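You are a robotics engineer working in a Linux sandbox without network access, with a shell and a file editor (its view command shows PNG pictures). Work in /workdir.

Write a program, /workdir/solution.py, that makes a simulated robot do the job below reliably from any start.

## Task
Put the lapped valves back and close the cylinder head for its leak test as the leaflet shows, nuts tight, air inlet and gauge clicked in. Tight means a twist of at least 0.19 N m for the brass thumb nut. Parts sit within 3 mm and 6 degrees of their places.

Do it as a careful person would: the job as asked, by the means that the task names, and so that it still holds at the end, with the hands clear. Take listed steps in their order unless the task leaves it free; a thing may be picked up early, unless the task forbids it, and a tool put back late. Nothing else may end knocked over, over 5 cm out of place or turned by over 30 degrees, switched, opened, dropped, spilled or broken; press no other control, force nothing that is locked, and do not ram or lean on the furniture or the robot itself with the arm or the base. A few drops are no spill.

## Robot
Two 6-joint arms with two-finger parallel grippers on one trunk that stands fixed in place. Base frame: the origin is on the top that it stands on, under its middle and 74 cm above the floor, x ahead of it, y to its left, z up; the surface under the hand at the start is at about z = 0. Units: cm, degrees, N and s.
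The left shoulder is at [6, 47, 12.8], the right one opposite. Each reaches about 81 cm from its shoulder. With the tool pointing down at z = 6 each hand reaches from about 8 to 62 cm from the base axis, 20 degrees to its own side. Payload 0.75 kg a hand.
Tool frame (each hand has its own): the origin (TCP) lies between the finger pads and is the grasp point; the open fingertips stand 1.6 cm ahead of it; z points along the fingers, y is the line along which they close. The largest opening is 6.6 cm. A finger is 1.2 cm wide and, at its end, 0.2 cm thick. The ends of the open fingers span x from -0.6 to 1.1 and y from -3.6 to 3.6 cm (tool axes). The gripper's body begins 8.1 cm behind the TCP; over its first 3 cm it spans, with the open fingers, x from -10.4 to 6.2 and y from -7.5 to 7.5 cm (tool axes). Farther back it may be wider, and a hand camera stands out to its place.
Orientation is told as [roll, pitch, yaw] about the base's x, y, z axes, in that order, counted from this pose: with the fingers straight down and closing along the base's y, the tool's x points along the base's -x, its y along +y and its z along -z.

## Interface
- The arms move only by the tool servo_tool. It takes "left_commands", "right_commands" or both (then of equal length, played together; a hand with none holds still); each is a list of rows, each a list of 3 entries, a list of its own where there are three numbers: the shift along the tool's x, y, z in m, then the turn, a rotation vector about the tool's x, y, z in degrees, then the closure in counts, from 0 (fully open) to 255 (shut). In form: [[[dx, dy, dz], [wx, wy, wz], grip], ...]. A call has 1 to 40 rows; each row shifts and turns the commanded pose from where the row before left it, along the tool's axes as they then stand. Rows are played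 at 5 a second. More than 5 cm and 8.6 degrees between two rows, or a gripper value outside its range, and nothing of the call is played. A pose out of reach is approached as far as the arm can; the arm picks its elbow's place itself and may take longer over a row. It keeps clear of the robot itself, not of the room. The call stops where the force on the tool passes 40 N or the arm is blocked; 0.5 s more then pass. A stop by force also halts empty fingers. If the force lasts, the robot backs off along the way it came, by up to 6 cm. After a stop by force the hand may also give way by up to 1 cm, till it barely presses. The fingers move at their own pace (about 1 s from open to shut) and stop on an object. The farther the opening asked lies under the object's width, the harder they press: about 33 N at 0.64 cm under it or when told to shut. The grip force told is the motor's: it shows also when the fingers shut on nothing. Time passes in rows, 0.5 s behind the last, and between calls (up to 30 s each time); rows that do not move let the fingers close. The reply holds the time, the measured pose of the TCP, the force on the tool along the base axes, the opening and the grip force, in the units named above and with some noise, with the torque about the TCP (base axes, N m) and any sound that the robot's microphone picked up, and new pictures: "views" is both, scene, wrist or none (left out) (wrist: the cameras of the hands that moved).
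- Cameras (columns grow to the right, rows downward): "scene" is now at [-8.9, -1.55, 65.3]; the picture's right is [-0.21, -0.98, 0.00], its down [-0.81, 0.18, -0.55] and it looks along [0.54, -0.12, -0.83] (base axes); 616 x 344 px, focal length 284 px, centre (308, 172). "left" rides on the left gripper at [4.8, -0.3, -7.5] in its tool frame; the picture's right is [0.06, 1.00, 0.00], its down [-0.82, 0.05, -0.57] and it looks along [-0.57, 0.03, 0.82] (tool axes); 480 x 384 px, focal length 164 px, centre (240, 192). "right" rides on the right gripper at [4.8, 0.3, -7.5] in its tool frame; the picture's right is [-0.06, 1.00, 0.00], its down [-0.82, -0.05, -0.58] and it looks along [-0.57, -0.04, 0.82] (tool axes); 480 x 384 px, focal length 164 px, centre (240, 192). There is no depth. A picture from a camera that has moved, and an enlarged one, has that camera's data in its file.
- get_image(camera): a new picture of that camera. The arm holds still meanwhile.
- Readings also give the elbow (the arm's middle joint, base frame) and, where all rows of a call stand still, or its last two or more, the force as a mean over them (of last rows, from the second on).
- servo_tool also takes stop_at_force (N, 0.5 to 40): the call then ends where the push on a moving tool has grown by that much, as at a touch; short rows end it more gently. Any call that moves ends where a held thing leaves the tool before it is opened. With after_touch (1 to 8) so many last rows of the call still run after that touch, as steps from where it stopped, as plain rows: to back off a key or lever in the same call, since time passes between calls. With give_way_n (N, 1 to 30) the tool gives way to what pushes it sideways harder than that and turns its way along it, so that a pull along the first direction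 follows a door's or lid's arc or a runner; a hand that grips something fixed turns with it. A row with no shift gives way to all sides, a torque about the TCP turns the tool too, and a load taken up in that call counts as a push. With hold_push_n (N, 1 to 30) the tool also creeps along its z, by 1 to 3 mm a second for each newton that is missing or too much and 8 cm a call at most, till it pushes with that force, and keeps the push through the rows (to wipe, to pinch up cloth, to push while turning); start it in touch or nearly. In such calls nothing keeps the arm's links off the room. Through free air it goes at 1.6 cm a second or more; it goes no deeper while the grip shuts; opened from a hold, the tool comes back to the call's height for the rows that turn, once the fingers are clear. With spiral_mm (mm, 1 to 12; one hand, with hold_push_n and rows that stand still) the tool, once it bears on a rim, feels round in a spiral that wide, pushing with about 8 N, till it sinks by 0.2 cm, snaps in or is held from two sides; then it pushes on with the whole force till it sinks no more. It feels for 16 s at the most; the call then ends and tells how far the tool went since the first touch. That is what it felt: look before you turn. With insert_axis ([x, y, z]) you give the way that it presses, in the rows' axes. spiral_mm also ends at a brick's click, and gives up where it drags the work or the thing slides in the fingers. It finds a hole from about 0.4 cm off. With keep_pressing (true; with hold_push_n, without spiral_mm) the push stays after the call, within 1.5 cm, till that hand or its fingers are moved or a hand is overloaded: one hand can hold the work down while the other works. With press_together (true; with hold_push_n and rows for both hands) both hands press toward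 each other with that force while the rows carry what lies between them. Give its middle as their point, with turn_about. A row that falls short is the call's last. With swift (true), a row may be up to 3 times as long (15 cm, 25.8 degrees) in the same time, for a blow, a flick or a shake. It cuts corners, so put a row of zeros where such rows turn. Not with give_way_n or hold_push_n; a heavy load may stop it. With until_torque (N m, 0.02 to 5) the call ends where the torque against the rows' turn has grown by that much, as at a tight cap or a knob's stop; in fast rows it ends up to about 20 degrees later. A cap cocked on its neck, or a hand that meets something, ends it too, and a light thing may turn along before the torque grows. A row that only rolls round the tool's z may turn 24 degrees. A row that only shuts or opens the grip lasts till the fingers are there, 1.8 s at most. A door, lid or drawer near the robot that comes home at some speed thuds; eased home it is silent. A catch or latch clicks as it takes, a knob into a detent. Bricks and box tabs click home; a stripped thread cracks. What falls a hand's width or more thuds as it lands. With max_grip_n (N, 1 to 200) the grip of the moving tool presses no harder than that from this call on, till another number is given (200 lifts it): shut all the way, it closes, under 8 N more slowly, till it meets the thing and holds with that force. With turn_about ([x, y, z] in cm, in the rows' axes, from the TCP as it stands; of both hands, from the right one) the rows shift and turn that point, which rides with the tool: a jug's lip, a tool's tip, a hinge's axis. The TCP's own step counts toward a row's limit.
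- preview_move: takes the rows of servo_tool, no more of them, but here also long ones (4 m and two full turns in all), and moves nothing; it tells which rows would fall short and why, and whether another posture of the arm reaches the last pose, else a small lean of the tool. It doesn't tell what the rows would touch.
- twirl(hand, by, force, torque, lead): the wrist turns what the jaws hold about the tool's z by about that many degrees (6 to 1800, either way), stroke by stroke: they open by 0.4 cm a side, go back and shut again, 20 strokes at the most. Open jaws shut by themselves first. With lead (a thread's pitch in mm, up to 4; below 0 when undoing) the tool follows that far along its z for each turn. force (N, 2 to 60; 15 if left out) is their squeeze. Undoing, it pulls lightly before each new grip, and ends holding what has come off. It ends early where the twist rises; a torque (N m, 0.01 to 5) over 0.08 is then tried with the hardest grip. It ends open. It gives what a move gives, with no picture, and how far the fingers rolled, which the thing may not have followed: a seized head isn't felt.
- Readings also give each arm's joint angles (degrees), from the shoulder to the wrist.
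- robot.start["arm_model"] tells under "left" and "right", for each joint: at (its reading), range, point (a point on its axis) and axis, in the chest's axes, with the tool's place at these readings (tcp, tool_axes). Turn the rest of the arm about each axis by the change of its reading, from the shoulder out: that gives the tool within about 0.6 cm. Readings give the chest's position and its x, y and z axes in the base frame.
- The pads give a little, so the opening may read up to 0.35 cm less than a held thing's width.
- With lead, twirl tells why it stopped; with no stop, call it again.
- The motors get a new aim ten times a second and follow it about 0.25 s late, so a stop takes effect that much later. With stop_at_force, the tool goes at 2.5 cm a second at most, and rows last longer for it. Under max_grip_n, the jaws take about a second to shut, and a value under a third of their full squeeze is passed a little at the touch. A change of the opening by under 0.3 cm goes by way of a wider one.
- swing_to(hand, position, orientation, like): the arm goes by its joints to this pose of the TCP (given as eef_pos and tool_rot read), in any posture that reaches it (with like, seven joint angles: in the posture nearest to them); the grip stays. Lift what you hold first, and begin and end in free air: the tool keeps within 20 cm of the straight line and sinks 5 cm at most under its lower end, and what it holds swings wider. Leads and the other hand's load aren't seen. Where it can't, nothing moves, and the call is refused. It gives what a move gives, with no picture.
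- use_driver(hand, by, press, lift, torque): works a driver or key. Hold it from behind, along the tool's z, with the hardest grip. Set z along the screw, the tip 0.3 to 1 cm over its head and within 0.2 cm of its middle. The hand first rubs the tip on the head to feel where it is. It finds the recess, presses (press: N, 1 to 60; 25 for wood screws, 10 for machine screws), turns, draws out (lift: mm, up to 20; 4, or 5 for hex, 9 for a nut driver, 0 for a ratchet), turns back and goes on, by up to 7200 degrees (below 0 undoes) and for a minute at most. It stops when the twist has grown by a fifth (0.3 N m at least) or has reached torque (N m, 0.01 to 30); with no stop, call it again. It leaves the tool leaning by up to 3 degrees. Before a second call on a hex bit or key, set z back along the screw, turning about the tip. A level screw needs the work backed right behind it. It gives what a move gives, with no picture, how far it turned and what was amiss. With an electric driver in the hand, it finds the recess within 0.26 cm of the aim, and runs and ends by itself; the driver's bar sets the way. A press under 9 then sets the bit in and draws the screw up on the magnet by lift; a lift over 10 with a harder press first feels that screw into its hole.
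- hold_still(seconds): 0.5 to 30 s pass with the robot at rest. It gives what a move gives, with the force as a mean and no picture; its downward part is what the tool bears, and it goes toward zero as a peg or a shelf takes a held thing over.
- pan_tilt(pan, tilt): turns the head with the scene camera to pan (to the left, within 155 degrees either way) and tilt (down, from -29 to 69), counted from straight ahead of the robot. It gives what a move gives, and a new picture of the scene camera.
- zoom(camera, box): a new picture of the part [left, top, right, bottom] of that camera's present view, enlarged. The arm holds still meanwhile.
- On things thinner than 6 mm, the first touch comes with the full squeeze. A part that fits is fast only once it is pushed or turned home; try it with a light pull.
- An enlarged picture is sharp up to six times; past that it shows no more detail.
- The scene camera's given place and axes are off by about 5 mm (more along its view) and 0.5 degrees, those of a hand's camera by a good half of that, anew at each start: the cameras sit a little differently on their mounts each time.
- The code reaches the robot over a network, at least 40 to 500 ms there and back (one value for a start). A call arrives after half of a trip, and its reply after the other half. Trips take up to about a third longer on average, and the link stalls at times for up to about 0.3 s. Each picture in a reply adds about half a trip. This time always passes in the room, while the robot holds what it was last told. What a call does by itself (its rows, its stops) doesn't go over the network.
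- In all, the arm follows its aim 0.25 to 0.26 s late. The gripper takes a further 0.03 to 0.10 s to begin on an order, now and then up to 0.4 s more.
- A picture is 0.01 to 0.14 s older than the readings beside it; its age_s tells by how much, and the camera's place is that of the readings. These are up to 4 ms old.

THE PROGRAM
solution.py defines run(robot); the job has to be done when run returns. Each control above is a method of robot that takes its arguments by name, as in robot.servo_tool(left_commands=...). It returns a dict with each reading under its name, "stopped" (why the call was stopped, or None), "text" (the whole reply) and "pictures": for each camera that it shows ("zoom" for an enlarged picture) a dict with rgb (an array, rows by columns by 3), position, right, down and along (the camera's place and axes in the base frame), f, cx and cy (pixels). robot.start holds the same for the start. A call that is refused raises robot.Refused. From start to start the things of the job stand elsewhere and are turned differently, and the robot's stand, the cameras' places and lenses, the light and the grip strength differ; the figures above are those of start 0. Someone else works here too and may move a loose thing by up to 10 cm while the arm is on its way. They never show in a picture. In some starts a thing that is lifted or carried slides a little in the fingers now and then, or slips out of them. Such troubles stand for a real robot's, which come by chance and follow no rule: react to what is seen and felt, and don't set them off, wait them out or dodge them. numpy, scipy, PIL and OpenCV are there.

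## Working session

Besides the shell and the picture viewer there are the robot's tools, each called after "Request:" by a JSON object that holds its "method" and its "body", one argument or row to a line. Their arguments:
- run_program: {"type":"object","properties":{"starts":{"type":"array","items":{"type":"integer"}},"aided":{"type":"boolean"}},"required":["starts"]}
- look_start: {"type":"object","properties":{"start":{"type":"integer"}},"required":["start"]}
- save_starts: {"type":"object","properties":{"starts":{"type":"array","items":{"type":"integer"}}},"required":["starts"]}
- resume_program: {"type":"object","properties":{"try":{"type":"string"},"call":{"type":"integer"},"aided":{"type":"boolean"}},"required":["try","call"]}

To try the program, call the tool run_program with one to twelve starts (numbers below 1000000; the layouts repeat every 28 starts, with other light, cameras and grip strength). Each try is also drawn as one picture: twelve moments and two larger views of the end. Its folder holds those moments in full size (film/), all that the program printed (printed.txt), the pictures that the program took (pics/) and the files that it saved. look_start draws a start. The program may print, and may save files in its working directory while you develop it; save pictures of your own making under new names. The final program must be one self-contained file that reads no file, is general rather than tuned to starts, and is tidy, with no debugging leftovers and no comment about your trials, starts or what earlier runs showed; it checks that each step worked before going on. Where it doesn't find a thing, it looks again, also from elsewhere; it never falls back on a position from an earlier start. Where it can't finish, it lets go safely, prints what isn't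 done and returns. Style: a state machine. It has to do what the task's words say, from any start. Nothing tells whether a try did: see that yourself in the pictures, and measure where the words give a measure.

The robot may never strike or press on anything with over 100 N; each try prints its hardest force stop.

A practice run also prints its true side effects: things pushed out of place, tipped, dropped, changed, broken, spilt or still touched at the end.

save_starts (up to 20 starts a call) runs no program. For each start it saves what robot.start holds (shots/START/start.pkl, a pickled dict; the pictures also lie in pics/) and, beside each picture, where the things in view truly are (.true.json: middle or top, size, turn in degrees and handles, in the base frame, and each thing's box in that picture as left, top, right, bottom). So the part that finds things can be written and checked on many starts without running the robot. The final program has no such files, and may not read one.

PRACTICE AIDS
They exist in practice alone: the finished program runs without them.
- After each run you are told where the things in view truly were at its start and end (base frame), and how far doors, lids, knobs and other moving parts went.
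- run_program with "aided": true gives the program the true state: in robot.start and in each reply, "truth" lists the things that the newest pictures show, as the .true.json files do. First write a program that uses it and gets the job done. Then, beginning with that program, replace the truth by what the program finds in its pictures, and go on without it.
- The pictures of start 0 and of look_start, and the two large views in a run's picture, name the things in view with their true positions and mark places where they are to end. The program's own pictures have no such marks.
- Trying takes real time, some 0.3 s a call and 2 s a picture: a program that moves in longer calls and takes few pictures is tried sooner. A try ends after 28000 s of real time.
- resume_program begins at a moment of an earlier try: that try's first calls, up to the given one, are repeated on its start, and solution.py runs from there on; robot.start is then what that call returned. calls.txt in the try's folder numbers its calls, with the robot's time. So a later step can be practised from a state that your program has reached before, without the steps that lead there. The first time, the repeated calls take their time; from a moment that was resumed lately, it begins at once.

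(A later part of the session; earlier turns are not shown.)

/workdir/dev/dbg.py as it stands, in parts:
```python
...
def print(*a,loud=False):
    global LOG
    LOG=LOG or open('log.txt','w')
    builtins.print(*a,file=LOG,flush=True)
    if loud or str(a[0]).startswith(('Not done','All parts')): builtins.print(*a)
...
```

Request:
{"method": "run_program", "body": {
  "starts": [252,253,254,255,256,257,258,259]
}}

```text
start 252: the program ran to its end; ended at 962 s after 610 calls; force stops 0; side effects: none; picture: runs/048_start252/film.png
truly, at the start (base frame, cm): large lapped valve middle [8.8, -13.3, 0.7], turned -26.0 degrees; small lapped valve middle [13.6, -4.0, 0.6], turned -72.0 degrees; hollow dowel middle [31.6, -24.7, 1.0], turned 115.0 degrees; red rubber seal middle [37.6, 8.8, 1.4], turned -70.0 degrees; blue test plate middle [44.8, -36.4, 1.4], turned 127.0 degrees; brass thumb nut middle [7.1, -30.8, 1.6], turned -78.0 degrees; brass thumb nut middle [13.3, -36.4, 1.6], turned 76.0 degrees; brass thumb nut middle [49.3, -14.9, 1.6], turned -113.0 degrees; brass thumb nut middle [39.7, -21.3, 1.6], turned -100.0 degrees; yellow air inlet middle [37.0, -26.7, 2.2], turned 5.0 degrees; pressure gauge middle [19.7, -21.6, 2.5], turned 121.0 degrees; white roller middle [32.3, -48.6, 1.6], turned 180.0 degrees; worn brown roller middle [41.3, -48.6, 1.6], turned 180.0 degrees; black lamp surround middle [46.5, 46.0, 0.7], turned -90.0 degrees; long reflector middle [36.5, 39.4, 1.0], turned -90.0 degrees; white roller middle [32.3, -53.0, 1.6], turned 180.0 degrees
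truly, at the end (base frame, cm): red rubber seal middle [28.5, -14.0, 10.3], turned -90.0 degrees; blue test plate middle [28.5, -14.0, 11.9], turned -90.0 degrees; brass thumb nut middle [25.6, -18.1, 13.3], turned -142.0 degrees; brass thumb nut middle [31.6, -17.8, 13.3], turned -5.0 degrees; brass thumb nut middle [31.6, -11.9, 13.3], turned 123.0 degrees; brass thumb nut middle [25.6, -11.7, 13.3], turned -62.0 degrees; yellow air inlet middle [28.4, -16.9, 14.4], turned -64.0 degrees; pressure gauge middle [28.4, -13.5, 14.7], turned 154.0 degrees; new blue roller middle [23.3, -57.4, 1.6], turned 180.0 degrees; new blue roller middle [23.3, -53.0, 1.6], turned 180.0 degrees; white roller middle [32.3, -57.4, 1.6], turned 180.0 degrees; spacer ring middle [26.5, -68.0, 0.6], turned -90.0 degrees; white roller middle [32.3, -53.0, 1.6], turned 180.0 degrees; new blue roller middle [23.3, -48.6, 1.6], turned 180.0 degrees; pulley nut middle [33.0, -68.0, 0.7], turned -90.0 degrees; roller board middle [32.3, -53.0, 0.5], turned -90.0 degrees
Fitted: large valve
Fitted: small valve
Fitted: dowel 1
Fitted: dowel 2
Fitted: seal
Fitted: plate
Fitted: thumb nut 1
Fitted: thumb nut 2
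Fitted: thumb nut 3
Fitted: thumb nut 4
Fitted: air inlet
Fitted: gauge
All parts are fitted.

start 253: the program ran to its end; ended at 950 s after 601 calls; force stops 0; side effects: none; picture: runs/048_start253/film.png
truly, at the start (base frame, cm): large lapped valve middle [10.5, 9.8, 1.2], turned -147.0 degrees; small lapped valve middle [44.7, 2.7, 0.6], turned 140.0 degrees; hollow dowel middle [38.3, 14.4, 1.0], turned 7.0 degrees; hollow dowel middle [18.9, -26.6, 1.0], turned -156.0 degrees; red rubber seal middle [28.7, 6.5, 1.4], turned -110.0 degrees; blue test plate middle [45.2, -28.5, 1.4], turned 75.0 degrees; brass thumb nut middle [6.2, -19.8, 1.6], turned -164.0 degrees; brass thumb nut middle [29.1, -41.9, 2.4], turned 170.0 degrees; brass thumb nut middle [11.1, -20.0, 1.6], turned 123.0 degrees; brass thumb nut middle [15.9, -9.2, 1.6], turned -106.0 degrees; yellow air inlet middle [40.0, -6.0, 2.2], turned 135.0 degrees; pressure gauge middle [19.9, -41.4, 2.5], turned -65.0 degrees; nut board middle [27.5, -36.8, 0.9], turned -92.0 degrees; black lamp surround middle [46.5, 46.0, 0.7], turned -90.0 degrees; long reflector middle [36.5, 39.4, 1.0], turned -90.0 degrees; new blue roller middle [23.3, -48.6, 1.6], turned 180.0 degrees
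truly, at the end (base frame, cm): small lapped valve middle [27.0, -14.9, 6.0], turned 51.0 degrees; hollow dowel middle [25.6, -18.1, 10.5], turned -117.0 degrees; blue test plate middle [28.5, -13.9, 11.9], turned -90.0 degrees; brass thumb nut middle [25.6, -11.7, 13.3], turned 100.0 degrees; brass thumb nut middle [25.6, -18.1, 13.3], turned -166.0 degrees; brass thumb nut middle [31.6, -11.9, 13.3], turned 101.0 degrees; brass thumb nut middle [31.6, -17.8, 13.3], turned -68.0 degrees; yellow air inlet middle [28.4, -16.8, 14.4], turned 74.0 degrees; pressure gauge middle [28.4, -13.4, 14.7], turned -20.0 degrees; new blue roller middle [23.3, -57.4, 1.6], turned 180.0 degrees; new blue roller middle [23.3, -53.0, 1.6], turned 180.0 degrees; white roller middle [32.3, -57.4, 1.6], turned 180.0 degrees; spacer ring middle [26.5, -68.0, 0.6], turned -90.0 degrees; white roller middle [32.3, -53.0, 1.6], turned 180.0 degrees; new blue roller middle [23.3, -48.6, 1.6], turned 180.0 degrees; pulley nut middle [33.0, -68.0, 0.7], turned -90.0 degrees
Fitted: large valve
Fitted: small valve
Fitted: dowel 1
Fitted: dowel 2
Fitted: seal
Fitted: plate
Fitted: thumb nut 1
Fitted: thumb nut 2
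Fitted: thumb nut 3
Fitted: thumb nut 4
Fitted: air inlet
Fitted: gauge
All parts are fitted.

start 254: the program ran to its end; ended at 826 s after 554 calls; force stops 0; side effects: none; picture: runs/048_start254/film.png
truly, at the start (base frame, cm): large lapped valve middle [13.9, -0.3, 0.7], turned 4.0 degrees; small lapped valve middle [47.8, 1.5, 0.6], turned -50.0 degrees; red rubber seal middle [36.5, 3.6, 1.4], turned -88.0 degrees; blue test plate middle [41.1, -12.4, 1.4], turned -80.0 degrees; brass thumb nut middle [42.1, -21.5, 1.6], turned 3.0 degrees; brass thumb nut middle [42.4, -43.3, 1.6], turned -31.0 degrees; brass thumb nut middle [49.4, -26.1, 1.6], turned 38.0 degrees; brass thumb nut middle [37.7, -38.0, 1.6], turned -77.0 degrees; yellow air inlet middle [21.4, -40.0, 3.0], turned 114.0 degrees; pressure gauge middle [20.8, -31.0, 2.5], turned -13.0 degrees; black lamp surround middle [46.5, 41.0, 0.7], turned -90.0 degrees; nut board middle [23.4, -38.4, 0.9], turned -79.0 degrees; long reflector middle [36.5, 34.4, 1.0], turned -90.0 degrees; tail lamp leaflet middle [63.6, 41.0, 13.3], turned -90.0 degrees; white roller middle [32.3, -53.6, 1.6], turned 180.0 degrees; worn brown roller middle [41.3, -53.6, 1.6], turned 180.0 degrees
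truly, at the end (base frame, cm): small lapped valve middle [27.1, -19.9, 6.0], turned -102.0 degrees; red rubber seal middle [28.5, -19.0, 10.3], turned -90.0 degrees; blue test plate middle [28.6, -19.0, 11.9], turned -90.0 degrees; brass thumb nut middle [25.6, -16.7, 13.3], turned 11.0 degrees; brass thumb nut middle [31.6, -16.9, 13.3], turned -5.0 degrees; brass thumb nut middle [31.6, -22.8, 13.3], turned -134.0 degrees; brass thumb nut middle [25.6, -23.1, 13.3], turned -68.0 degrees; yellow air inlet middle [28.6, -21.9, 14.4], turned 115.0 degrees; pressure gauge middle [28.6, -18.5, 14.7], turned -58.0 degrees; new blue roller middle [23.3, -62.4, 1.6], turned 180.0 degrees; new blue roller middle [23.3, -58.0, 1.6], turned 180.0 degrees; new blue roller middle [23.3, -53.6, 1.6], turned 180.0 degrees; white roller middle [32.3, -62.4, 1.6], turned 180.0 degrees; white roller middle [32.3, -58.0, 1.6], turned 180.0 degrees; white roller middle [32.3, -53.6, 1.6], turned 180.0 degrees; roller board middle [32.3, -58.0, 0.5], turned -90.0 degrees
Fitted: small valve
Fitted: large valve
Fitted: dowel 1
Fitted: dowel 2
Fitted: seal
Fitted: plate
Fitted: thumb nut 1
Fitted: thumb nut 2
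Fitted: thumb nut 3
Fitted: thumb nut 4
Fitted: air inlet
Fitted: gauge
All parts are fitted.

start 255: the program ran to its end; ended at 932 s after 581 calls; force stops 0; side effects: none; picture: runs/048_start255/film.png
truly, at the start (base frame, cm): large lapped valve middle [16.7, -4.5, 0.7], turned 155.0 degrees; small lapped valve middle [45.5, -24.0, 0.6], turned 30.0 degrees; hollow dowel middle [15.5, -17.2, 1.0], turned -11.0 degrees; red rubber seal middle [38.1, -10.4, 1.4], turned -107.0 degrees; blue test plate middle [43.3, -58.9, 1.4], turned 19.0 degrees; brass thumb nut middle [38.9, -28.6, 1.6], turned -43.0 degrees; brass thumb nut middle [24.7, -49.1, 2.4], turned -76.0 degrees; brass thumb nut middle [47.0, -32.9, 1.6], turned -2.0 degrees; yellow air inlet middle [51.2, -47.4, 2.2], turned -152.0 degrees; pressure gauge middle [43.4, -40.1, 2.5], turned 22.0 degrees; nut board middle [25.8, -54.7, 0.9], turned -85.0 degrees; valve block middle [24.9, -13.5, 1.6], turned -90.0 degrees; piston box middle [27.5, 76.0, 2.5], turned -86.0 degrees; black lamp surround middle [46.5, 26.0, 0.7], turned -90.0 degrees; long reflector middle [36.5, 19.4, 1.0], turned -90.0 degrees; new blue roller middle [23.3, -68.6, 1.6], turned 180.0 degrees
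truly, at the end (base frame, cm): red rubber seal middle [28.5, -34.0, 10.3], turned -90.0 degrees; blue test plate middle [28.6, -34.0, 11.9], turned -90.0 degrees; brass thumb nut middle [31.6, -37.8, 13.3], turned -98.0 degrees; brass thumb nut middle [25.6, -31.7, 13.3], turned 61.0 degrees; brass thumb nut middle [25.6, -38.1, 13.3], turned -70.0 degrees; brass thumb nut middle [31.6, -31.9, 13.3], turned -57.0 degrees; yellow air inlet middle [28.5, -36.9, 14.4], turned 11.0 degrees; pressure gauge middle [28.5, -33.5, 14.7], turned -23.0 degrees; new blue roller middle [23.3, -68.6, 1.6], turned 180.0 degrees; new blue roller middle [23.3, -73.0, 1.6], turned 180.0 degrees; white roller middle [32.3, -68.6, 1.6], turned 180.0 degrees; nut board middle [25.8, -54.7, 0.9], turned -85.0 degrees; white roller middle [32.3, -73.0, 1.6], turned 180.0 degrees; new blue roller middle [23.3, -77.4, 1.6], turned 180.0 degrees; roller board middle [32.3, -73.0, 0.5], turned -90.0 degrees; white roller middle [32.3, -77.4, 1.6], turned 180.0 degrees
Fitted: small valve
Fitted: large valve
Fitted: dowel 1
Fitted: dowel 2
Fitted: seal
Fitted: plate
Fitted: thumb nut 1
Fitted: thumb nut 2
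Fitted: thumb nut 3
Fitted: thumb nut 4
Fitted: air inlet
Fitted: gauge
All parts are fitted.

start 256: the program ran to its end; ended at 1056 s after 718 calls; force stops 0; side effects: none; picture: runs/048_start256/film.png
truly, at the start (base frame, cm): large lapped valve middle [7.0, -13.9, 0.7], turned -29.0 degrees; small lapped valve middle [19.4, -1.3, 1.0], turned 45.0 degrees; hollow dowel middle [44.5, 3.8, 1.0], turned -48.0 degrees; red rubber seal middle [44.3, -11.5, 1.4], turned -83.0 degrees; blue test plate middle [44.4, -32.9, 1.4], turned -6.0 degrees; brass thumb nut middle [24.2, -45.9, 2.4], turned 158.0 degrees; brass thumb nut middle [41.0, -43.7, 1.6], turned -55.0 degrees; brass thumb nut middle [27.2, -35.7, 1.6], turned 133.0 degrees; brass thumb nut middle [30.6, -12.5, 1.6], turned -37.0 degrees; yellow air inlet middle [47.5, -24.6, 2.2], turned -106.0 degrees; pressure gauge middle [16.3, -31.1, 2.1], turned -54.0 degrees; nut board middle [24.5, -45.8, 0.9], turned -91.0 degrees; long reflector middle [36.5, 29.4, 1.0], turned -90.0 degrees; white roller middle [32.3, -58.6, 1.6], turned 180.0 degrees; new blue roller middle [23.3, -58.6, 1.6], turned 180.0 degrees; black lamp surround middle [46.5, 36.0, 0.7], turned -90.0 degrees
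truly, at the end (base frame, cm): hollow dowel middle [31.6, -21.9, 10.5], turned 94.0 degrees; red rubber seal middle [28.6, -24.0, 10.3], turned -90.0 degrees; blue test plate middle [28.5, -23.9, 11.9], turned -90.0 degrees; brass thumb nut middle [25.6, -28.1, 13.3], turned 166.0 degrees; brass thumb nut middle [31.6, -21.9, 13.3], turned -48.0 degrees; brass thumb nut middle [31.6, -27.8, 13.3], turned 51.0 degrees; brass thumb nut middle [25.6, -21.7, 13.3], turned -149.0 degrees; yellow air inlet middle [28.5, -26.8, 14.4], turned 179.0 degrees; pressure gauge middle [28.5, -23.4, 14.7], turned 36.0 degrees; new blue roller middle [23.3, -63.0, 1.6], turned 180.0 degrees; new blue roller middle [23.3, -58.6, 1.6], turned 180.0 degrees; new blue roller middle [23.3, -67.4, 1.6], turned 180.0 degrees; white roller middle [32.3, -63.0, 1.6], turned 180.0 degrees; white roller middle [32.3, -58.6, 1.6], turned 180.0 degrees; white roller middle [32.3, -67.4, 1.6], turned 180.0 degrees; roller board middle [32.3, -63.0, 0.5], turned -90.0 degrees
Fitted: large valve
Fitted: small valve
Fitted: dowel 1
Fitted: dowel 2
Fitted: seal
Fitted: plate
Fitted: thumb nut 1
Fitted: thumb nut 2
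carry: stopped in row 1 (right hand): the held thing left the tool; the commanded pose is now the measured one
Fitted: thumb nut 3
Fitted: thumb nut 4
Fitted: air inlet
Fitted: gauge
All parts are fitted.

start 257: the program ran to its end; ended at 1016 s after 655 calls; force stops 0; side effects: none; picture: runs/048_start257/film.png
truly, at the start (base frame, cm): large lapped valve middle [16.0, 8.3, 0.7], turned -108.0 degrees; small lapped valve middle [48.2, 8.5, 0.6], turned 87.0 degrees; hollow dowel middle [46.5, -1.5, 1.0], turned 173.0 degrees; hollow dowel middle [49.1, -5.2, 1.0], turned 59.0 degrees; red rubber seal middle [37.9, 6.7, 1.4], turned -90.0 degrees; blue test plate middle [44.3, -30.6, 1.4], turned 64.0 degrees; brass thumb nut middle [48.2, -17.5, 1.6], turned -179.0 degrees; brass thumb nut middle [11.1, -14.3, 1.6], turned -47.0 degrees; brass thumb nut middle [39.9, -41.8, 1.6], turned 39.0 degrees; brass thumb nut middle [29.5, -28.8, 1.6], turned -67.0 degrees; yellow air inlet middle [40.8, -9.0, 2.2], turned 148.0 degrees; pressure gauge middle [38.3, -17.7, 1.5], turned 76.0 degrees; valve block middle [24.8, 6.5, 1.6], turned -90.0 degrees; seal rest middle [37.7, 5.7, 0.6], turned -90.0 degrees; clear stop bulb middle [25.0, 22.0, 3.1], turned -90.0 degrees; orange indicator bulb middle [30.5, 22.0, 2.9], turned -90.0 degrees
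truly, at the end (base frame, cm): large lapped valve middle [29.7, -14.9, 6.0], turned -164.0 degrees; small lapped valve middle [27.1, -14.9, 6.0], turned -107.0 degrees; hollow dowel middle [31.6, -11.9, 10.5], turned -40.0 degrees; hollow dowel middle [25.6, -18.1, 10.5], turned -45.0 degrees; red rubber seal middle [28.6, -14.0, 10.3], turned -90.0 degrees; blue test plate middle [28.6, -13.9, 11.9], turned -90.0 degrees; brass thumb nut middle [31.6, -11.9, 13.3], turned 146.0 degrees; brass thumb nut middle [25.6, -18.1, 13.3], turned -114.0 degrees; brass thumb nut middle [31.6, -17.8, 13.3], turned 6.0 degrees; brass thumb nut middle [25.6, -11.7, 13.3], turned 7.0 degrees; yellow air inlet middle [28.5, -16.8, 14.4], turned 119.0 degrees; pressure gauge middle [28.6, -13.4, 14.7], turned 36.0 degrees; new blue roller middle [23.3, -57.4, 1.6], turned -180.0 degrees; new blue roller middle [23.3, -53.0, 1.6], turned -180.0 degrees; white roller middle [32.3, -57.4, 1.6], turned -180.0 degrees; spacer ring middle [26.5, -68.0, 0.6], turned -90.0 degrees
Fitted: large valve
Fitted: small valve
Fitted: dowel 1
Fitted: dowel 2
Fitted: seal
Fitted: plate
grasp: the thumb nut has left the fingers
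Fitted: thumb nut 1
Fitted: thumb nut 2
Fitted: thumb nut 3
Fitted: thumb nut 4
Fitted: air inlet
Fitted: gauge
All parts are fitted.

start 258: the program ran to its end; ended at 1168 s after 679 calls; force stops 0; side effects: none; picture: runs/048_start258/film.png
truly, at the start (base frame, cm): large lapped valve middle [44.4, -7.4, 0.7], turned -141.0 degrees; small lapped valve middle [12.5, -2.4, 0.6], turned 167.0 degrees; hollow dowel middle [24.0, 6.1, 1.8], turned 114.0 degrees; hollow dowel middle [18.9, -1.3, 1.0], turned 26.0 degrees; red rubber seal middle [37.8, 5.1, 1.4], turned -90.0 degrees; blue test plate middle [43.8, -30.2, 1.4], turned 62.0 degrees; brass thumb nut middle [40.0, -43.1, 1.6], turned 116.0 degrees; brass thumb nut middle [44.5, -13.5, 1.6], turned -143.0 degrees; brass thumb nut middle [9.9, -33.3, 1.6], turned 51.0 degrees; brass thumb nut middle [50.0, -6.5, 1.6], turned 170.0 degrees; yellow air inlet middle [52.7, -41.3, 2.2], turned -45.0 degrees; pressure gauge middle [18.2, -16.1, 2.5], turned -108.0 degrees; valve block middle [26.1, 10.6, 1.6], turned -89.0 degrees; white roller middle [32.3, -48.6, 1.6], turned 180.0 degrees; worn brown roller middle [41.3, -48.6, 1.6], turned 180.0 degrees; seal rest middle [37.6, 4.1, 0.6], turned -90.0 degrees
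truly, at the end (base frame, cm): large lapped valve middle [29.6, -14.9, 6.0], turned 82.0 degrees; hollow dowel middle [31.6, -11.9, 10.5], turned 83.0 degrees; hollow dowel middle [25.6, -18.1, 10.5], turned 10.0 degrees; red rubber seal middle [28.6, -14.0, 10.3], turned -90.0 degrees; blue test plate middle [28.6, -13.9, 11.9], turned -90.0 degrees; brass thumb nut middle [25.6, -18.1, 13.3], turned 138.0 degrees; brass thumb nut middle [31.6, -11.9, 13.3], turned -152.0 degrees; brass thumb nut middle [25.6, -11.7, 13.3], turned -36.0 degrees; brass thumb nut middle [31.6, -17.8, 13.3], turned 103.0 degrees; yellow air inlet middle [28.6, -16.8, 14.4], turned -179.0 degrees; pressure gauge middle [28.6, -13.4, 14.7], turned -19.0 degrees; new blue roller middle [23.3, -57.4, 1.6], turned 180.0 degrees; new blue roller middle [23.3, -53.0, 1.6], turned 180.0 degrees; white roller middle [32.3, -57.4, 1.6], turned 180.0 degrees; spacer ring middle [26.5, -68.0, 0.6], turned -90.0 degrees; white roller middle [32.3, -53.0, 1.6], turned 180.0 degrees
carry: stopped in row 11 (right hand): the held thing left the tool; the commanded pose is now the measured one
Fitted: small valve
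Fitted: large valve
Fitted: dowel 1
Fitted: dowel 2
Fitted: seal
Fitted: plate
Fitted: thumb nut 1
Fitted: thumb nut 2
Fitted: thumb nut 3
Fitted: thumb nut 4
Fitted: air inlet
Fitted: gauge
All parts are fitted.

start 259: the program ran to its end; ended at 1085 s after 577 calls; force stops 0; side effects: none; picture: runs/048_start259/film.png
truly, at the start (base frame, cm): large lapped valve middle [31.0, 8.3, 0.7], turned 170.0 degrees; small lapped valve middle [40.9, -8.5, 0.6], turned 120.0 degrees; hollow dowel middle [13.4, -11.5, 1.0], turned 112.0 degrees; hollow dowel middle [12.2, 14.2, 1.0], turned 13.0 degrees; red rubber seal middle [40.9, 7.4, 1.4], turned -90.0 degrees; blue test plate middle [43.6, -30.1, 1.4], turned 171.0 degrees; brass thumb nut middle [16.2, -18.0, 1.6], turned 92.0 degrees; brass thumb nut middle [15.2, -27.6, 1.6], turned 72.0 degrees; brass thumb nut middle [45.4, -44.8, 1.6], turned 99.0 degrees; brass thumb nut middle [13.2, -1.9, 1.6], turned -53.0 degrees; yellow air inlet middle [41.7, -14.7, 2.2], turned 147.0 degrees; pressure gauge middle [26.6, -25.4, 1.8], turned -18.0 degrees; valve block middle [24.2, 8.2, 1.6], turned -94.0 degrees; clear stop bulb middle [25.0, 22.0, 3.1], turned -90.0 degrees; orange indicator bulb middle [30.5, 22.0, 2.9], turned -90.0 degrees; seal rest middle [40.7, 6.4, 0.6], turned -90.0 degrees
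truly, at the end (base frame, cm): large lapped valve middle [29.6, -14.8, 6.0], turned 127.0 degrees; small lapped valve middle [27.0, -14.9, 6.0], turned -109.0 degrees; hollow dowel middle [25.6, -18.1, 10.5], turned 70.0 degrees; red rubber seal middle [28.6, -14.0, 10.3], turned -90.0 degrees; blue test plate middle [28.6, -14.0, 11.9], turned -90.0 degrees; brass thumb nut middle [25.6, -11.7, 13.3], turned 114.0 degrees; brass thumb nut middle [31.6, -17.8, 13.3], turned 148.0 degrees; brass thumb nut middle [31.6, -11.9, 13.3], turned 94.0 degrees; brass thumb nut middle [25.6, -18.1, 13.3], turned -105.0 degrees; yellow air inlet middle [28.6, -16.9, 14.4], turned 177.0 degrees; pressure gauge middle [28.6, -13.5, 14.7], turned 143.0 degrees; new blue roller middle [23.3, -57.4, 1.6], turned -180.0 degrees; new blue roller middle [23.3, -53.0, 1.6], turned -180.0 degrees; white roller middle [32.3, -57.4, 1.6], turned -180.0 degrees; spacer ring middle [26.5, -68.0, 0.6], turned -90.0 degrees; white roller middle [32.3, -53.0, 1.6], turned -180.0 degrees
Fitted: small valve
Fitted: large valve
Fitted: dowel 1
Fitted: dowel 2
Fitted: seal
Fitted: plate
Fitted: thumb nut 1
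Fitted: thumb nut 2
Fitted: thumb nut 3
Fitted: thumb nut 4
Fitted: air inlet
Fitted: gauge
All parts are fitted.
```

```bash
cd /workdir; cmp solution.py dev/clean_ctx10b.py && echo same
ls runs/048_start252 runs/048_start252/film | head -30; python3 -c "
from PIL import Image
print(Image.open('/workdir/runs/048_start252/film.png').size)"
```

```text
same
runs/048_start252:
calls.txt
film
film.png
pics
printed.txt
solution.py

runs/048_start252/film:
00_0s.png
01_43s.png
02_100s.png
03_140s.png
04_180s.png
05_229s.png
06_316s.png
07_397s.png
08_496s.png
09_611s.png
10_836s.png
11_962s.png
(1280, 1000)
```

Request:
{"method": "run_program", "body": {
  "starts": [260,261,263,264,265,266,268,269]
}}

```text
start 260: the program ran to its end; ended at 1185 s after 655 calls; force stops 0; side effects: none; picture: runs/049_start260/film.png
truly, at the start (base frame, cm): large lapped valve middle [23.9, 21.4, 0.7], turned 92.0 degrees; small lapped valve middle [15.5, -8.3, 0.6], turned 6.0 degrees; hollow dowel middle [18.8, 21.5, 1.0], turned 149.0 degrees; hollow dowel middle [19.7, -10.0, 1.0], turned 119.0 degrees; red rubber seal middle [41.4, 12.6, 1.4], turned -70.0 degrees; blue test plate middle [47.2, -2.6, 1.4], turned -97.0 degrees; brass thumb nut middle [42.0, -13.6, 1.6], turned -113.0 degrees; brass thumb nut middle [9.1, -23.9, 1.6], turned 141.0 degrees; brass thumb nut middle [38.9, -7.4, 1.6], turned 56.0 degrees; brass thumb nut middle [46.6, -31.7, 1.6], turned 26.0 degrees; yellow air inlet middle [38.7, -14.4, 0.7], turned -92.0 degrees; pressure gauge middle [11.4, 1.6, 2.5], turned 171.0 degrees; nut board middle [27.3, -29.6, 0.9], turned -90.0 degrees; valve block middle [24.9, 11.5, 1.6], turned -90.0 degrees; seal rest middle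 [41.5, 11.6, 0.6], turned -70.0 degrees; white roller middle [32.3, -43.6, 1.6], turned 180.0 degrees
truly, at the end (base frame, cm): large lapped valve middle [29.7, -9.9, 6.0], turned -41.0 degrees; hollow dowel middle [31.6, -6.9, 10.5], turned -92.0 degrees; hollow dowel middle [25.6, -13.1, 10.5], turned -62.0 degrees; red rubber seal middle [28.6, -9.0, 10.3], turned -90.0 degrees; blue test plate middle [28.6, -9.0, 11.9], turned -90.0 degrees; brass thumb nut middle [25.6, -6.7, 13.3], turned -126.0 degrees; brass thumb nut middle [25.6, -13.1, 13.3], turned 74.0 degrees; brass thumb nut middle [31.6, -12.8, 13.3], turned 1.0 degrees; brass thumb nut middle [31.6, -6.9, 13.3], turned 4.0 degrees; yellow air inlet middle [28.6, -11.9, 14.4], turned 154.0 degrees; pressure gauge middle [28.5, -8.5, 14.7], turned -84.0 degrees; spacer ring middle [26.5, -63.0, 0.6], turned -90.0 degrees; new blue roller middle [23.3, -52.4, 1.6], turned 180.0 degrees; white roller middle [32.3, -52.4, 1.6], turned 180.0 degrees; pulley nut middle [33.0, -63.0, 0.7], turned -90.0 degrees; new blue roller middle [23.3, -48.0, 1.6], turned 180.0 degrees
Fitted: small valve
Fitted: large valve
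Fitted: dowel 1
Fitted: dowel 2
Fitted: seal
Fitted: plate
Fitted: thumb nut 1
Fitted: thumb nut 2
Fitted: thumb nut 3
Fitted: thumb nut 4
Fitted: air inlet
Fitted: gauge
All parts are fitted.

start 261: the program ran to its end; ended at 1053 s after 695 calls; force stops 0; side effects: none; picture: runs/049_start261/film.png
truly, at the start (base frame, cm): large lapped valve middle [6.3, -16.1, 0.7], turned 64.0 degrees; small lapped valve middle [10.2, -2.4, 0.6], turned 135.0 degrees; hollow dowel middle [45.4, -14.9, 1.0], turned -75.0 degrees; red rubber seal middle [41.9, 7.2, 1.4], turned -77.0 degrees; blue test plate middle [45.3, -34.4, 1.4], turned -166.0 degrees; brass thumb nut middle [12.2, -31.3, 1.6], turned 74.0 degrees; brass thumb nut middle [25.0, -51.1, 2.2], turned -179.0 degrees; brass thumb nut middle [50.5, -42.8, 1.6], turned 80.0 degrees; brass thumb nut middle [27.8, -33.0, 2.4], turned 180.0 degrees; yellow air inlet middle [17.7, -39.3, 2.2], turned 140.0 degrees; pressure gauge middle [41.4, -5.6, 2.5], turned 121.0 degrees; long reflector middle [36.5, 39.4, 1.0], turned -90.0 degrees; orange indicator bulb middle [30.5, 27.0, 2.9], turned -90.0 degrees; black lamp surround middle [46.5, 46.0, 0.7], turned -90.0 degrees; clear stop bulb middle [25.0, 27.0, 3.1], turned -90.0 degrees; white roller middle [29.1, -50.9, 1.6], turned 174.0 degrees
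truly, at the end (base frame, cm): red rubber seal middle [28.6, -14.0, 10.3], turned -90.0 degrees; blue test plate middle [28.6, -14.0, 11.9], turned -90.0 degrees; brass thumb nut middle [25.6, -11.7, 13.3], turned 3.0 degrees; brass thumb nut middle [31.6, -11.9, 13.3], turned -142.0 degrees; brass thumb nut middle [31.6, -17.8, 13.3], turned -92.0 degrees; brass thumb nut middle [25.6, -18.1, 13.3], turned 174.0 degrees; yellow air inlet middle [28.6, -16.9, 14.4], turned 113.0 degrees; pressure gauge middle [28.6, -13.5, 14.7], turned 48.0 degrees; white roller middle [28.2, -59.7, 1.6], turned 174.0 degrees; new blue roller middle [19.2, -58.7, 1.6], turned 174.0 degrees; white roller middle [28.6, -55.3, 1.6], turned 174.0 degrees; new blue roller middle [19.7, -54.3, 1.6], turned 174.0 degrees; spacer ring middle [26.5, -68.0, 0.6], turned -90.0 degrees; white roller middle [29.1, -50.9, 1.6], turned 174.0 degrees; new blue roller middle [20.1, -50.0, 1.6], turned 174.0 degrees; roller board middle [28.6, -55.3, 0.5], turned -96.0 degrees
Fitted: large valve
Fitted: small valve
Fitted: dowel 1
Fitted: dowel 2
Fitted: seal
Fitted: plate
Fitted: thumb nut 1
Fitted: thumb nut 2
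Fitted: thumb nut 3
carry: stopped in row 15 (right hand): the held thing left the tool; the commanded pose is now the measured one
carry: stopped in row 1 (right hand): the held thing left the tool; the commanded pose is now the measured one
Fitted: thumb nut 4
Fitted: air inlet
Fitted: gauge
All parts are fitted.

start 263: the program ran to its end; ended at 1028 s after 740 calls; force stops 0; side effects: none; picture: runs/049_start263/film.png
truly, at the start (base frame, cm): large lapped valve middle [12.3, 9.4, 0.7], turned 50.0 degrees; small lapped valve middle [12.4, -6.9, 0.6], turned 148.0 degrees; hollow dowel middle [40.6, -7.3, 1.0], turned -90.0 degrees; hollow dowel middle [42.5, -0.9, 1.0], turned 162.0 degrees; red rubber seal middle [38.6, 7.5, 1.4], turned -90.0 degrees; blue test plate middle [41.4, -32.9, 1.4], turned -73.0 degrees; brass thumb nut middle [50.4, -24.7, 1.6], turned 8.0 degrees; brass thumb nut middle [7.4, -29.4, 1.6], turned -22.0 degrees; brass thumb nut middle [52.1, -41.1, 1.6], turned -89.0 degrees; brass thumb nut middle [45.3, -13.6, 1.6], turned 94.0 degrees; yellow air inlet middle [41.3, -15.8, 2.2], turned 15.0 degrees; pressure gauge middle [48.7, -5.3, 2.5], turned -153.0 degrees; valve block middle [21.2, 7.9, 1.6], turned -62.0 degrees; seal rest middle [38.3, 6.5, 0.6], turned -90.0 degrees; orange indicator bulb middle [30.5, 22.0, 2.9], turned -90.0 degrees; nut board middle [27.3, -34.6, 0.9], turned -90.0 degrees
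truly, at the end (base frame, cm): hollow dowel middle [25.6, -18.1, 10.5], turned -74.0 degrees; hollow dowel middle [31.6, -11.9, 10.5], turned 54.0 degrees; red rubber seal middle [28.5, -14.0, 10.3], turned -90.0 degrees; blue test plate middle [28.6, -14.0, 11.9], turned -90.0 degrees; brass thumb nut middle [25.6, -11.7, 13.3], turned -152.0 degrees; brass thumb nut middle [31.6, -11.9, 13.3], turned -106.0 degrees; brass thumb nut middle [31.6, -17.8, 13.3], turned 97.0 degrees; brass thumb nut middle [25.6, -18.1, 13.3], turned 68.0 degrees; yellow air inlet middle [28.6, -16.9, 14.4], turned 30.0 degrees; pressure gauge middle [28.6, -13.5, 14.7], turned 132.0 degrees; new blue roller middle [23.3, -57.4, 1.6], turned 180.0 degrees; new blue roller middle [23.3, -53.0, 1.6], turned 180.0 degrees; white roller middle [32.3, -57.4, 1.6], turned 180.0 degrees; spacer ring middle [26.5, -68.0, 0.6], turned -90.0 degrees; white roller middle [32.3, -53.0, 1.6], turned 180.0 degrees; new blue roller middle [23.3, -48.6, 1.6], turned 180.0 degrees
Fitted: small valve
Fitted: large valve
Fitted: dowel 1
Fitted: dowel 2
Fitted: seal
Fitted: plate
Fitted: thumb nut 1
Fitted: thumb nut 2
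Fitted: thumb nut 3
Fitted: thumb nut 4
Fitted: air inlet
Fitted: gauge
All parts are fitted.

start 264: the program ran to its end; ended at 1233 s after 771 calls; force stops 0; side effects: none; picture: runs/049_start264/film.png
truly, at the start (base frame, cm): large lapped valve middle [48.0, -3.3, 0.7], turned 61.0 degrees; small lapped valve middle [42.2, -11.9, 0.6], turned -170.0 degrees; hollow dowel middle [37.7, -12.9, 1.0], turned -120.0 degrees; hollow dowel middle [33.3, -19.5, 1.0], turned -73.0 degrees; red rubber seal middle [40.1, 14.5, 1.4], turned -84.0 degrees; blue test plate middle [43.6, -22.2, 1.4], turned -88.0 degrees; brass thumb nut middle [44.9, -33.2, 1.6], turned -138.0 degrees; brass thumb nut middle [14.5, -23.6, 1.6], turned -123.0 degrees; brass thumb nut middle [9.4, -27.7, 1.6], turned -84.0 degrees; brass thumb nut middle [47.4, 4.4, 1.6], turned 123.0 degrees; yellow air inlet middle [7.6, -8.2, 2.2], turned 37.0 degrees; pressure gauge middle [37.7, 1.1, 2.5], turned -31.0 degrees; valve block middle [24.9, 11.5, 1.6], turned -90.0 degrees; nut board middle [27.3, -29.6, 0.9], turned -90.0 degrees; white roller middle [32.3, -43.6, 1.6], turned 180.0 degrees; worn brown roller middle [41.3, -43.6, 1.6], turned 180.0 degrees
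truly, at the end (base frame, cm): large lapped valve middle [29.7, -9.9, 6.0], turned 178.0 degrees; hollow dowel middle [31.6, -6.9, 10.5], turned -119.0 degrees; red rubber seal middle [28.5, -8.9, 10.3], turned -90.0 degrees; blue test plate middle [28.6, -9.0, 11.9], turned -90.0 degrees; brass thumb nut middle [31.6, -6.9, 13.3], turned -154.0 degrees; brass thumb nut middle [25.6, -6.7, 13.3], turned 151.0 degrees; brass thumb nut middle [25.6, -13.1, 13.3], turned -138.0 degrees; brass thumb nut middle [31.6, -12.8, 13.3], turned 94.0 degrees; yellow air inlet middle [28.5, -11.9, 14.4], turned 71.0 degrees; pressure gauge middle [28.5, -8.5, 14.7], turned 20.0 degrees; spacer ring middle [26.5, -63.0, 0.6], turned -90.0 degrees; new blue roller middle [23.3, -52.4, 1.6], turned 180.0 degrees; pulley nut middle [33.0, -63.0, 0.7], turned -90.0 degrees; white roller middle [32.3, -52.4, 1.6], turned 180.0 degrees; new blue roller middle [23.3, -48.0, 1.6], turned 180.0 degrees; white roller middle [32.3, -48.0, 1.6], turned 180.0 degrees
Fitted: large valve
Fitted: small valve
Fitted: dowel 1
Fitted: dowel 2
carry: stopped in row 1 (left hand): the held thing left the tool; the commanded pose is now the measured one
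Fitted: seal
Fitted: plate
Fitted: thumb nut 1
Fitted: thumb nut 2
Fitted: thumb nut 3
Fitted: thumb nut 4
Fitted: air inlet
grasp: the gauge has left the fingers
Fitted: gauge
All parts are fitted.

start 265: the program ran to its end; ended at 1109 s after 636 calls; force stops 0; side effects: none; picture: runs/049_start265/film.png
truly, at the start (base frame, cm): large lapped valve middle [34.7, 1.4, 1.6], turned 51.0 degrees; small lapped valve middle [7.1, 6.9, 0.6], turned 156.0 degrees; hollow dowel middle [38.6, -5.7, 1.0], turned -145.0 degrees; hollow dowel middle [51.1, 2.7, 1.0], turned 113.0 degrees; red rubber seal middle [38.9, 15.4, 1.4], turned -105.0 degrees; blue test plate middle [42.9, -32.1, 1.4], turned 90.0 degrees; brass thumb nut middle [24.7, 2.1, 1.6], turned -165.0 degrees; brass thumb nut middle [9.4, -35.4, 1.2], turned 162.0 degrees; brass thumb nut middle [38.2, -23.2, 1.6], turned 136.0 degrees; brass thumb nut middle [16.5, -2.2, 1.6], turned 9.0 degrees; yellow air inlet middle [40.0, -12.9, 2.2], turned 115.0 degrees; pressure gauge middle [49.5, -8.1, 2.5], turned 127.0 degrees; valve block middle [24.9, 11.5, 1.6], turned -90.0 degrees; nut board middle [27.3, -29.6, 0.9], turned -90.0 degrees; seal rest middle [38.4, 14.5, 0.6], turned -105.0 degrees; clear stop bulb middle [25.0, 27.0, 3.1], turned -90.0 degrees
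truly, at the end (base frame, cm): large lapped valve middle [29.6, -9.9, 6.0], turned 45.0 degrees; hollow dowel middle [31.6, -6.9, 10.5], turned -144.0 degrees; hollow dowel middle [25.6, -13.1, 10.5], turned -107.0 degrees; red rubber seal middle [28.6, -9.0, 10.3], turned -90.0 degrees; blue test plate middle [28.6, -9.1, 11.9], turned -91.0 degrees; brass thumb nut middle [25.6, -6.7, 13.3], turned 108.0 degrees; brass thumb nut middle [31.6, -12.8, 13.3], turned -103.0 degrees; brass thumb nut middle [25.6, -13.1, 13.3], turned 113.0 degrees; brass thumb nut middle [31.6, -6.9, 13.3], turned 6.0 degrees; yellow air inlet middle [28.5, -12.0, 14.4], turned 143.0 degrees; pressure gauge middle [28.6, -8.6, 14.7], turned 53.0 degrees; spacer ring middle [26.5, -63.0, 0.6], turned -90.0 degrees; new blue roller middle [23.3, -52.4, 1.6], turned 180.0 degrees; pulley nut middle [33.0, -63.0, 0.7], turned -90.0 degrees; white roller middle [32.3, -52.4, 1.6], turned 180.0 degrees; new blue roller middle [23.3, -48.0, 1.6], turned 180.0 degrees
Fitted: large valve
Fitted: small valve
Fitted: dowel 1
Fitted: dowel 2
Fitted: seal
Fitted: plate
Fitted: thumb nut 1
Fitted: thumb nut 2
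Fitted: thumb nut 3
Fitted: thumb nut 4
Fitted: air inlet
Fitted: gauge
All parts are fitted.

start 266: the program ran to its end; ended at 1023 s after 598 calls; force stops 0; side effects: none; picture: runs/049_start266/film.png
truly, at the start (base frame, cm): large lapped valve middle [31.7, 15.7, 0.7], turned 61.0 degrees; small lapped valve middle [13.4, -15.5, 0.6], turned 43.0 degrees; red rubber seal middle [36.7, 5.6, 1.4], turned -75.0 degrees; blue test plate middle [43.8, -9.5, 1.4], turned -122.0 degrees; brass thumb nut middle [43.7, -39.3, 1.6], turned 45.0 degrees; brass thumb nut middle [4.7, -28.9, 1.6], turned 24.0 degrees; brass thumb nut middle [40.1, -22.5, 1.6], turned -11.0 degrees; brass thumb nut middle [46.1, -20.0, 1.6], turned -99.0 degrees; yellow air inlet middle [17.9, -10.3, 0.7], turned -92.0 degrees; pressure gauge middle [43.0, -31.9, 2.5], turned 97.0 degrees; valve block middle [24.9, 6.5, 1.6], turned -90.0 degrees; seal rest middle [36.7, 4.6, 0.6], turned -75.0 degrees; orange indicator bulb middle [30.5, 22.0, 2.9], turned -90.0 degrees; clear stop bulb middle [25.0, 22.0, 3.1], turned -90.0 degrees; push rivet middle [36.2, 22.0, 1.7], turned -90.0 degrees; orange indicator bulb middle [30.5, 27.0, 2.9], turned -90.0 degrees
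truly, at the end (base frame, cm): large lapped valve middle [29.7, -14.9, 6.0], turned -47.0 degrees; red rubber seal middle [28.6, -14.1, 10.3], turned -90.0 degrees; blue test plate middle [28.6, -14.0, 11.9], turned -90.0 degrees; brass thumb nut middle [25.6, -18.1, 13.3], turned 51.0 degrees; brass thumb nut middle [31.6, -11.9, 13.3], turned -64.0 degrees; brass thumb nut middle [31.6, -17.8, 13.3], turned -3.0 degrees; brass thumb nut middle [25.6, -11.7, 13.3], turned -151.0 degrees; yellow air inlet middle [28.5, -16.9, 14.4], turned 31.0 degrees; pressure gauge middle [28.6, -13.5, 14.7], turned 172.0 degrees; new blue roller middle [23.3, -57.4, 1.6], turned 180.0 degrees; new blue roller middle [23.3, -53.0, 1.6], turned 180.0 degrees; white roller middle [32.3, -57.4, 1.6], turned 180.0 degrees; spacer ring middle [26.5, -68.0, 0.6], turned -90.0 degrees; white roller middle [32.3, -53.0, 1.6], turned 180.0 degrees; new blue roller middle [23.3, -48.6, 1.6], turned 180.0 degrees; pulley nut middle [33.0, -68.0, 0.7], turned -90.0 degrees
Fitted: small valve
Fitted: large valve
Fitted: dowel 1
Fitted: dowel 2
Fitted: seal
Fitted: plate
Fitted: thumb nut 1
Fitted: thumb nut 2
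Fitted: thumb nut 3
Fitted: thumb nut 4
Fitted: air inlet
Fitted: gauge
All parts are fitted.

start 268: the program ran to its end; ended at 939 s after 568 calls; force stops 0; side effects: none; picture: runs/049_start268/film.png
truly, at the start (base frame, cm): large lapped valve middle [13.0, -4.9, 0.7], turned -141.0 degrees; small lapped valve middle [29.3, 6.5, 0.6], turned -35.0 degrees; hollow dowel middle [20.1, 5.4, 1.0], turned -69.0 degrees; hollow dowel middle [15.1, -16.9, 1.0], turned -117.0 degrees; red rubber seal middle [41.5, -3.3, 1.4], turned -64.0 degrees; blue test plate middle [43.4, -44.4, 1.4], turned -171.0 degrees; brass thumb nut middle [10.8, -26.4, 1.6], turned -5.0 degrees; brass thumb nut middle [16.3, -25.9, 1.6], turned -145.0 degrees; brass thumb nut middle [43.9, -29.7, 1.6], turned -122.0 degrees; brass thumb nut middle [38.0, -34.6, 1.6], turned 105.0 degrees; yellow air inlet middle [14.7, -30.6, 2.2], turned -97.0 degrees; pressure gauge middle [48.9, -21.2, 2.5], turned -84.0 degrees; nut board middle [27.3, -44.6, 0.9], turned -90.0 degrees; long reflector middle [36.5, 29.4, 1.0], turned -90.0 degrees; black lamp surround middle [46.5, 36.0, 0.7], turned -90.0 degrees; new blue roller middle [23.3, -58.6, 1.6], turned 180.0 degrees
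truly, at the end (base frame, cm): small lapped valve middle [27.1, -24.9, 6.0], turned -124.0 degrees; hollow dowel middle [31.6, -21.9, 10.5], turned -29.0 degrees; red rubber seal middle [28.6, -24.0, 10.3], turned -90.0 degrees; blue test plate middle [28.6, -24.0, 11.9], turned -90.0 degrees; brass thumb nut middle [25.6, -28.1, 13.3], turned -73.0 degrees; brass thumb nut middle [25.6, -21.7, 13.3], turned 38.0 degrees; brass thumb nut middle [31.6, -21.9, 13.3], turned -130.0 degrees; brass thumb nut middle [31.6, -27.8, 13.3], turned 96.0 degrees; yellow air inlet middle [28.6, -26.9, 14.4], turned -143.0 degrees; pressure gauge middle [28.6, -23.5, 14.7], turned -39.0 degrees; new blue roller middle [23.3, -63.0, 1.6], turned 180.0 degrees; new blue roller middle [23.3, -58.6, 1.6], turned 180.0 degrees; new blue roller middle [23.3, -67.4, 1.6], turned 180.0 degrees; white roller middle [32.3, -63.0, 1.6], turned 180.0 degrees; white roller middle [32.3, -58.6, 1.6], turned 180.0 degrees; white roller middle [32.3, -67.4, 1.6], turned 180.0 degrees
Fitted: large valve
Fitted: small valve
Fitted: dowel 1
Fitted: dowel 2
Fitted: seal
Fitted: plate
Fitted: thumb nut 1
Fitted: thumb nut 2
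Fitted: thumb nut 3
Fitted: thumb nut 4
Fitted: air inlet
Fitted: gauge
All parts are fitted.

start 269: the program ran to its end; ended at 1064 s after 642 calls; force stops 0; side effects: none; picture: runs/049_start269/film.png
truly, at the start (base frame, cm): large lapped valve middle [49.4, 10.1, 0.7], turned 39.0 degrees; small lapped valve middle [11.7, -3.3, 0.6], turned 84.0 degrees; hollow dowel middle [31.2, 4.6, 1.0], turned 177.0 degrees; hollow dowel middle [20.9, -30.2, 1.0], turned 1.0 degrees; red rubber seal middle [37.9, 1.7, 1.4], turned -90.0 degrees; blue test plate middle [43.2, -25.5, 1.4], turned -170.0 degrees; brass thumb nut middle [43.8, -36.3, 1.6], turned -26.0 degrees; brass thumb nut middle [10.6, -16.3, 1.6], turned -18.0 degrees; brass thumb nut middle [17.5, -27.0, 1.6], turned -7.0 degrees; brass thumb nut middle [11.7, -23.4, 1.6], turned 47.0 degrees; yellow air inlet middle [41.5, -47.8, 2.2], turned 174.0 degrees; pressure gauge middle [38.2, -9.1, 2.5], turned 109.0 degrees; nut board middle [27.3, -39.6, 0.9], turned -90.0 degrees; long reflector middle [36.5, 34.4, 1.0], turned -90.0 degrees; black lamp surround middle [46.5, 41.0, 0.7], turned -90.0 degrees; orange indicator bulb middle [30.5, 22.0, 2.9], turned -90.0 degrees
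truly, at the end (base frame, cm): hollow dowel middle [31.6, -16.9, 10.5], turned 40.0 degrees; red rubber seal middle [28.5, -19.0, 10.3], turned -90.0 degrees; blue test plate middle [28.6, -18.9, 11.9], turned -90.0 degrees; brass thumb nut middle [25.6, -16.7, 13.3], turned -65.0 degrees; brass thumb nut middle [31.6, -16.9, 13.3], turned -85.0 degrees; brass thumb nut middle [31.6, -22.8, 13.3], turned -15.0 degrees; brass thumb nut middle [25.6, -23.1, 13.3], turned -5.0 degrees; yellow air inlet middle [28.6, -21.8, 14.4], turned -172.0 degrees; pressure gauge middle [28.6, -18.4, 14.7], turned 170.0 degrees; new blue roller middle [23.3, -62.4, 1.6], turned -180.0 degrees; new blue roller middle [23.3, -58.0, 1.6], turned -180.0 degrees; new blue roller middle [23.3, -53.6, 1.6], turned -180.0 degrees; white roller middle [32.3, -62.4, 1.6], turned -180.0 degrees; white roller middle [32.3, -58.0, 1.6], turned -180.0 degrees; white roller middle [32.3, -53.6, 1.6], turned -180.0 degrees; roller board middle [32.3, -58.0, 0.5], turned -90.0 degrees
Fitted: small valve
Fitted: large valve
Fitted: dowel 1
Fitted: dowel 2
Fitted: seal
Fitted: plate
Fitted: thumb nut 1
Fitted: thumb nut 2
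Fitted: thumb nut 3
Fitted: thumb nut 4
Fitted: air inlet
Fitted: gauge
All parts are fitted.
```

```bash
cd /workdir; ls runs/049_start260/pics | wc -l; ls runs/049_start260/pics | head -8; ls runs/049_start260/pics | tail -4; cat runs/049_start260/pics/$(ls runs/049_start260/pics | grep json | tail -1) | head -c 700; echo; cat dev/e39.py | head -60; head -c 600 runs/049_start260/calls.txt
```

```text
244
000_left.json
000_left.png
000_right.json
000_right.png
000_scene.json
000_scene.png
004_scene.json
004_scene.png
691_zoom.json
691_zoom.png
703_zoom.json
703_zoom.png
{"position": [31.9, -10.31, 27.81], "right": [-0.5541, -0.832, -0.0298], "down": [-0.7117, 0.4548, 0.5354], "along": [-0.4319, 0.3179, -0.844], "f": 435.7, "cx": 246.9, "cy": 382.7, "age_s": 0.019}


# resume harness: restore from the last 'choose' record before a call
RES=('039_start231',536,'')
def des(x):
    KN={k.name:k for k in PARTS+BOARDS+[DECKS,CASTINGS]}
    if isinstance(x,list): return [des(v) for v in x]
    if not isinstance(x,tuple): return x
    if x[0]=='T': return Thing(KN[x[1]],x[2].copy(),x[3],x[4])
    if x[0]=='B':
        b=Bench(); vars(b).update({k:des(v) for k,v in x[1].items()}); return b
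    if x[0]=='U': return tuple(des(v) for v in x[1])
    return x
def _survey(self):
    rec=pickle.load(open('/workdir/runs/%s/rec.pkl'%RES[0],'rb'))
    r=[r for r in rec if r['fn']=='choose' and r['call']<=RES[1]][-1]
    self.bench=des(r['args'][0]); self.bench.losses=[]
    for h,x in zip(self.hands,r['args'][1]): h.errors,h.white=x[3].copy(),x[5]
    G['job']=self; G['limit']=1e9; hand=self.hand; bench=self.bench
    lens=self.robot.pan_tilt(pan=-11.0,tilt=36.0)['pictures']['scene']; cam=camera_pose(lens)
    for k,(y0,y1) in enumerate([(-32,0)]):
        pts=np.array([[55,y0,0],[55,y1,0],[63,y0,27],[63,y1,27]],float)
        b=zoom_box(lens,cam,pts); w,h=(b[2]-b[0])/2,(b[3]-b[1])/2
        t=[[self.robot.zoom(camera='scene',box=[b[0]+i*w,b[1]+j*h,b[0]+(i+1)*w,b[1]+(j+1)*h])['pictures']['zoom']['rgb'] for i in (0,1)] for j in (0,1)]
        cv2.imwrite('leaf.png',np.vstack([np.hstack(r) for r in t])[...,::-1])
    for seat in SEATS[:9:-1]:
        self.target=bench.head@bench.place_of(seat)
        z,width=(4.05,4.2) if seat.kind is GAUGES else (3.9,0.74)
        tool=pose(self.target[:3,3]+EZ*(z+FINGER_END-0.7),turn(EZ*90)@TOOL_DOWN)@pose([-0.3,0,0])
        hand.grip=counts(width+1.4)
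        self.go(hand.joints_for(shifted(tool,4*EZ)))
        hand.reach(shifted(tool,1.6*EZ),0.2); hand.reach(tool,0.2); hand.set_gap(0)
        out=[]; z0=hand.tool[2,3]
        for k in range(9):
            hand.sink(np.zeros(3),-0.15); self.robot.zoom(camera='right',box=[100,100,380,324])
            tz=[x['centre'][2] for x in G['truth'] if x['name'].endswith(seat.name)]
            out.append('%.2f/%.0fN/%s'%(hand.tool[2,3]-z0,hand.force[2],tz))
        print(seat.name,'gap %.2f'%hand.gap,' '.join(out),hand.heard,loud=True)
        hand.line(tool); hand.set_gap(width+1.4); hand.line(shifted(hand.tool,4*EZ))
    return State.END
Job.survey=_survey
_run=run
def run(robot):
    s=pickle.load(open('/workdir/shots/27/start.pkl','rb'))
    robot.start['pictures']=s['pictures']
    _run(robot)
1 3.1 s servo_tool
2 7.9 s servo_tool
3 9.4 s pan_tilt
4 9.8 s zoom
5 10.2 s zoom
6 10.7 s zoom
7 11.1 s zoom
8 11.5 s zoom
9 11.9 s zoom
10 12.3 s zoom
11 12.7 s zoom
12 13.1 s zoom
13 13.5 s zoom
14 13.9 s zoom
15 14.3 s zoom
16 14.7 s zoom
17 36.8 s servo_tool
18 37.1 s zoom
19 37.6 s zoom
20 45.1 s servo_tool
21 45.4 s zoom
22 49.3 s servo_tool
23 49.7 s zoom
24 50.2 s zoom
25 55.2 s servo_tool
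26 55.4 s zoom
27 59.8 s servo_tool
28 60.0 s zoom
29 60.6 s zoom
30 69.8 s servo_tool
31 71.0 s servo_tool
32 71.3 s zoom
33 75.7 s servo_tool
34 76.0 s zoom
35 80.4 s servo_tool
36 80.7 s zoom
37 
```

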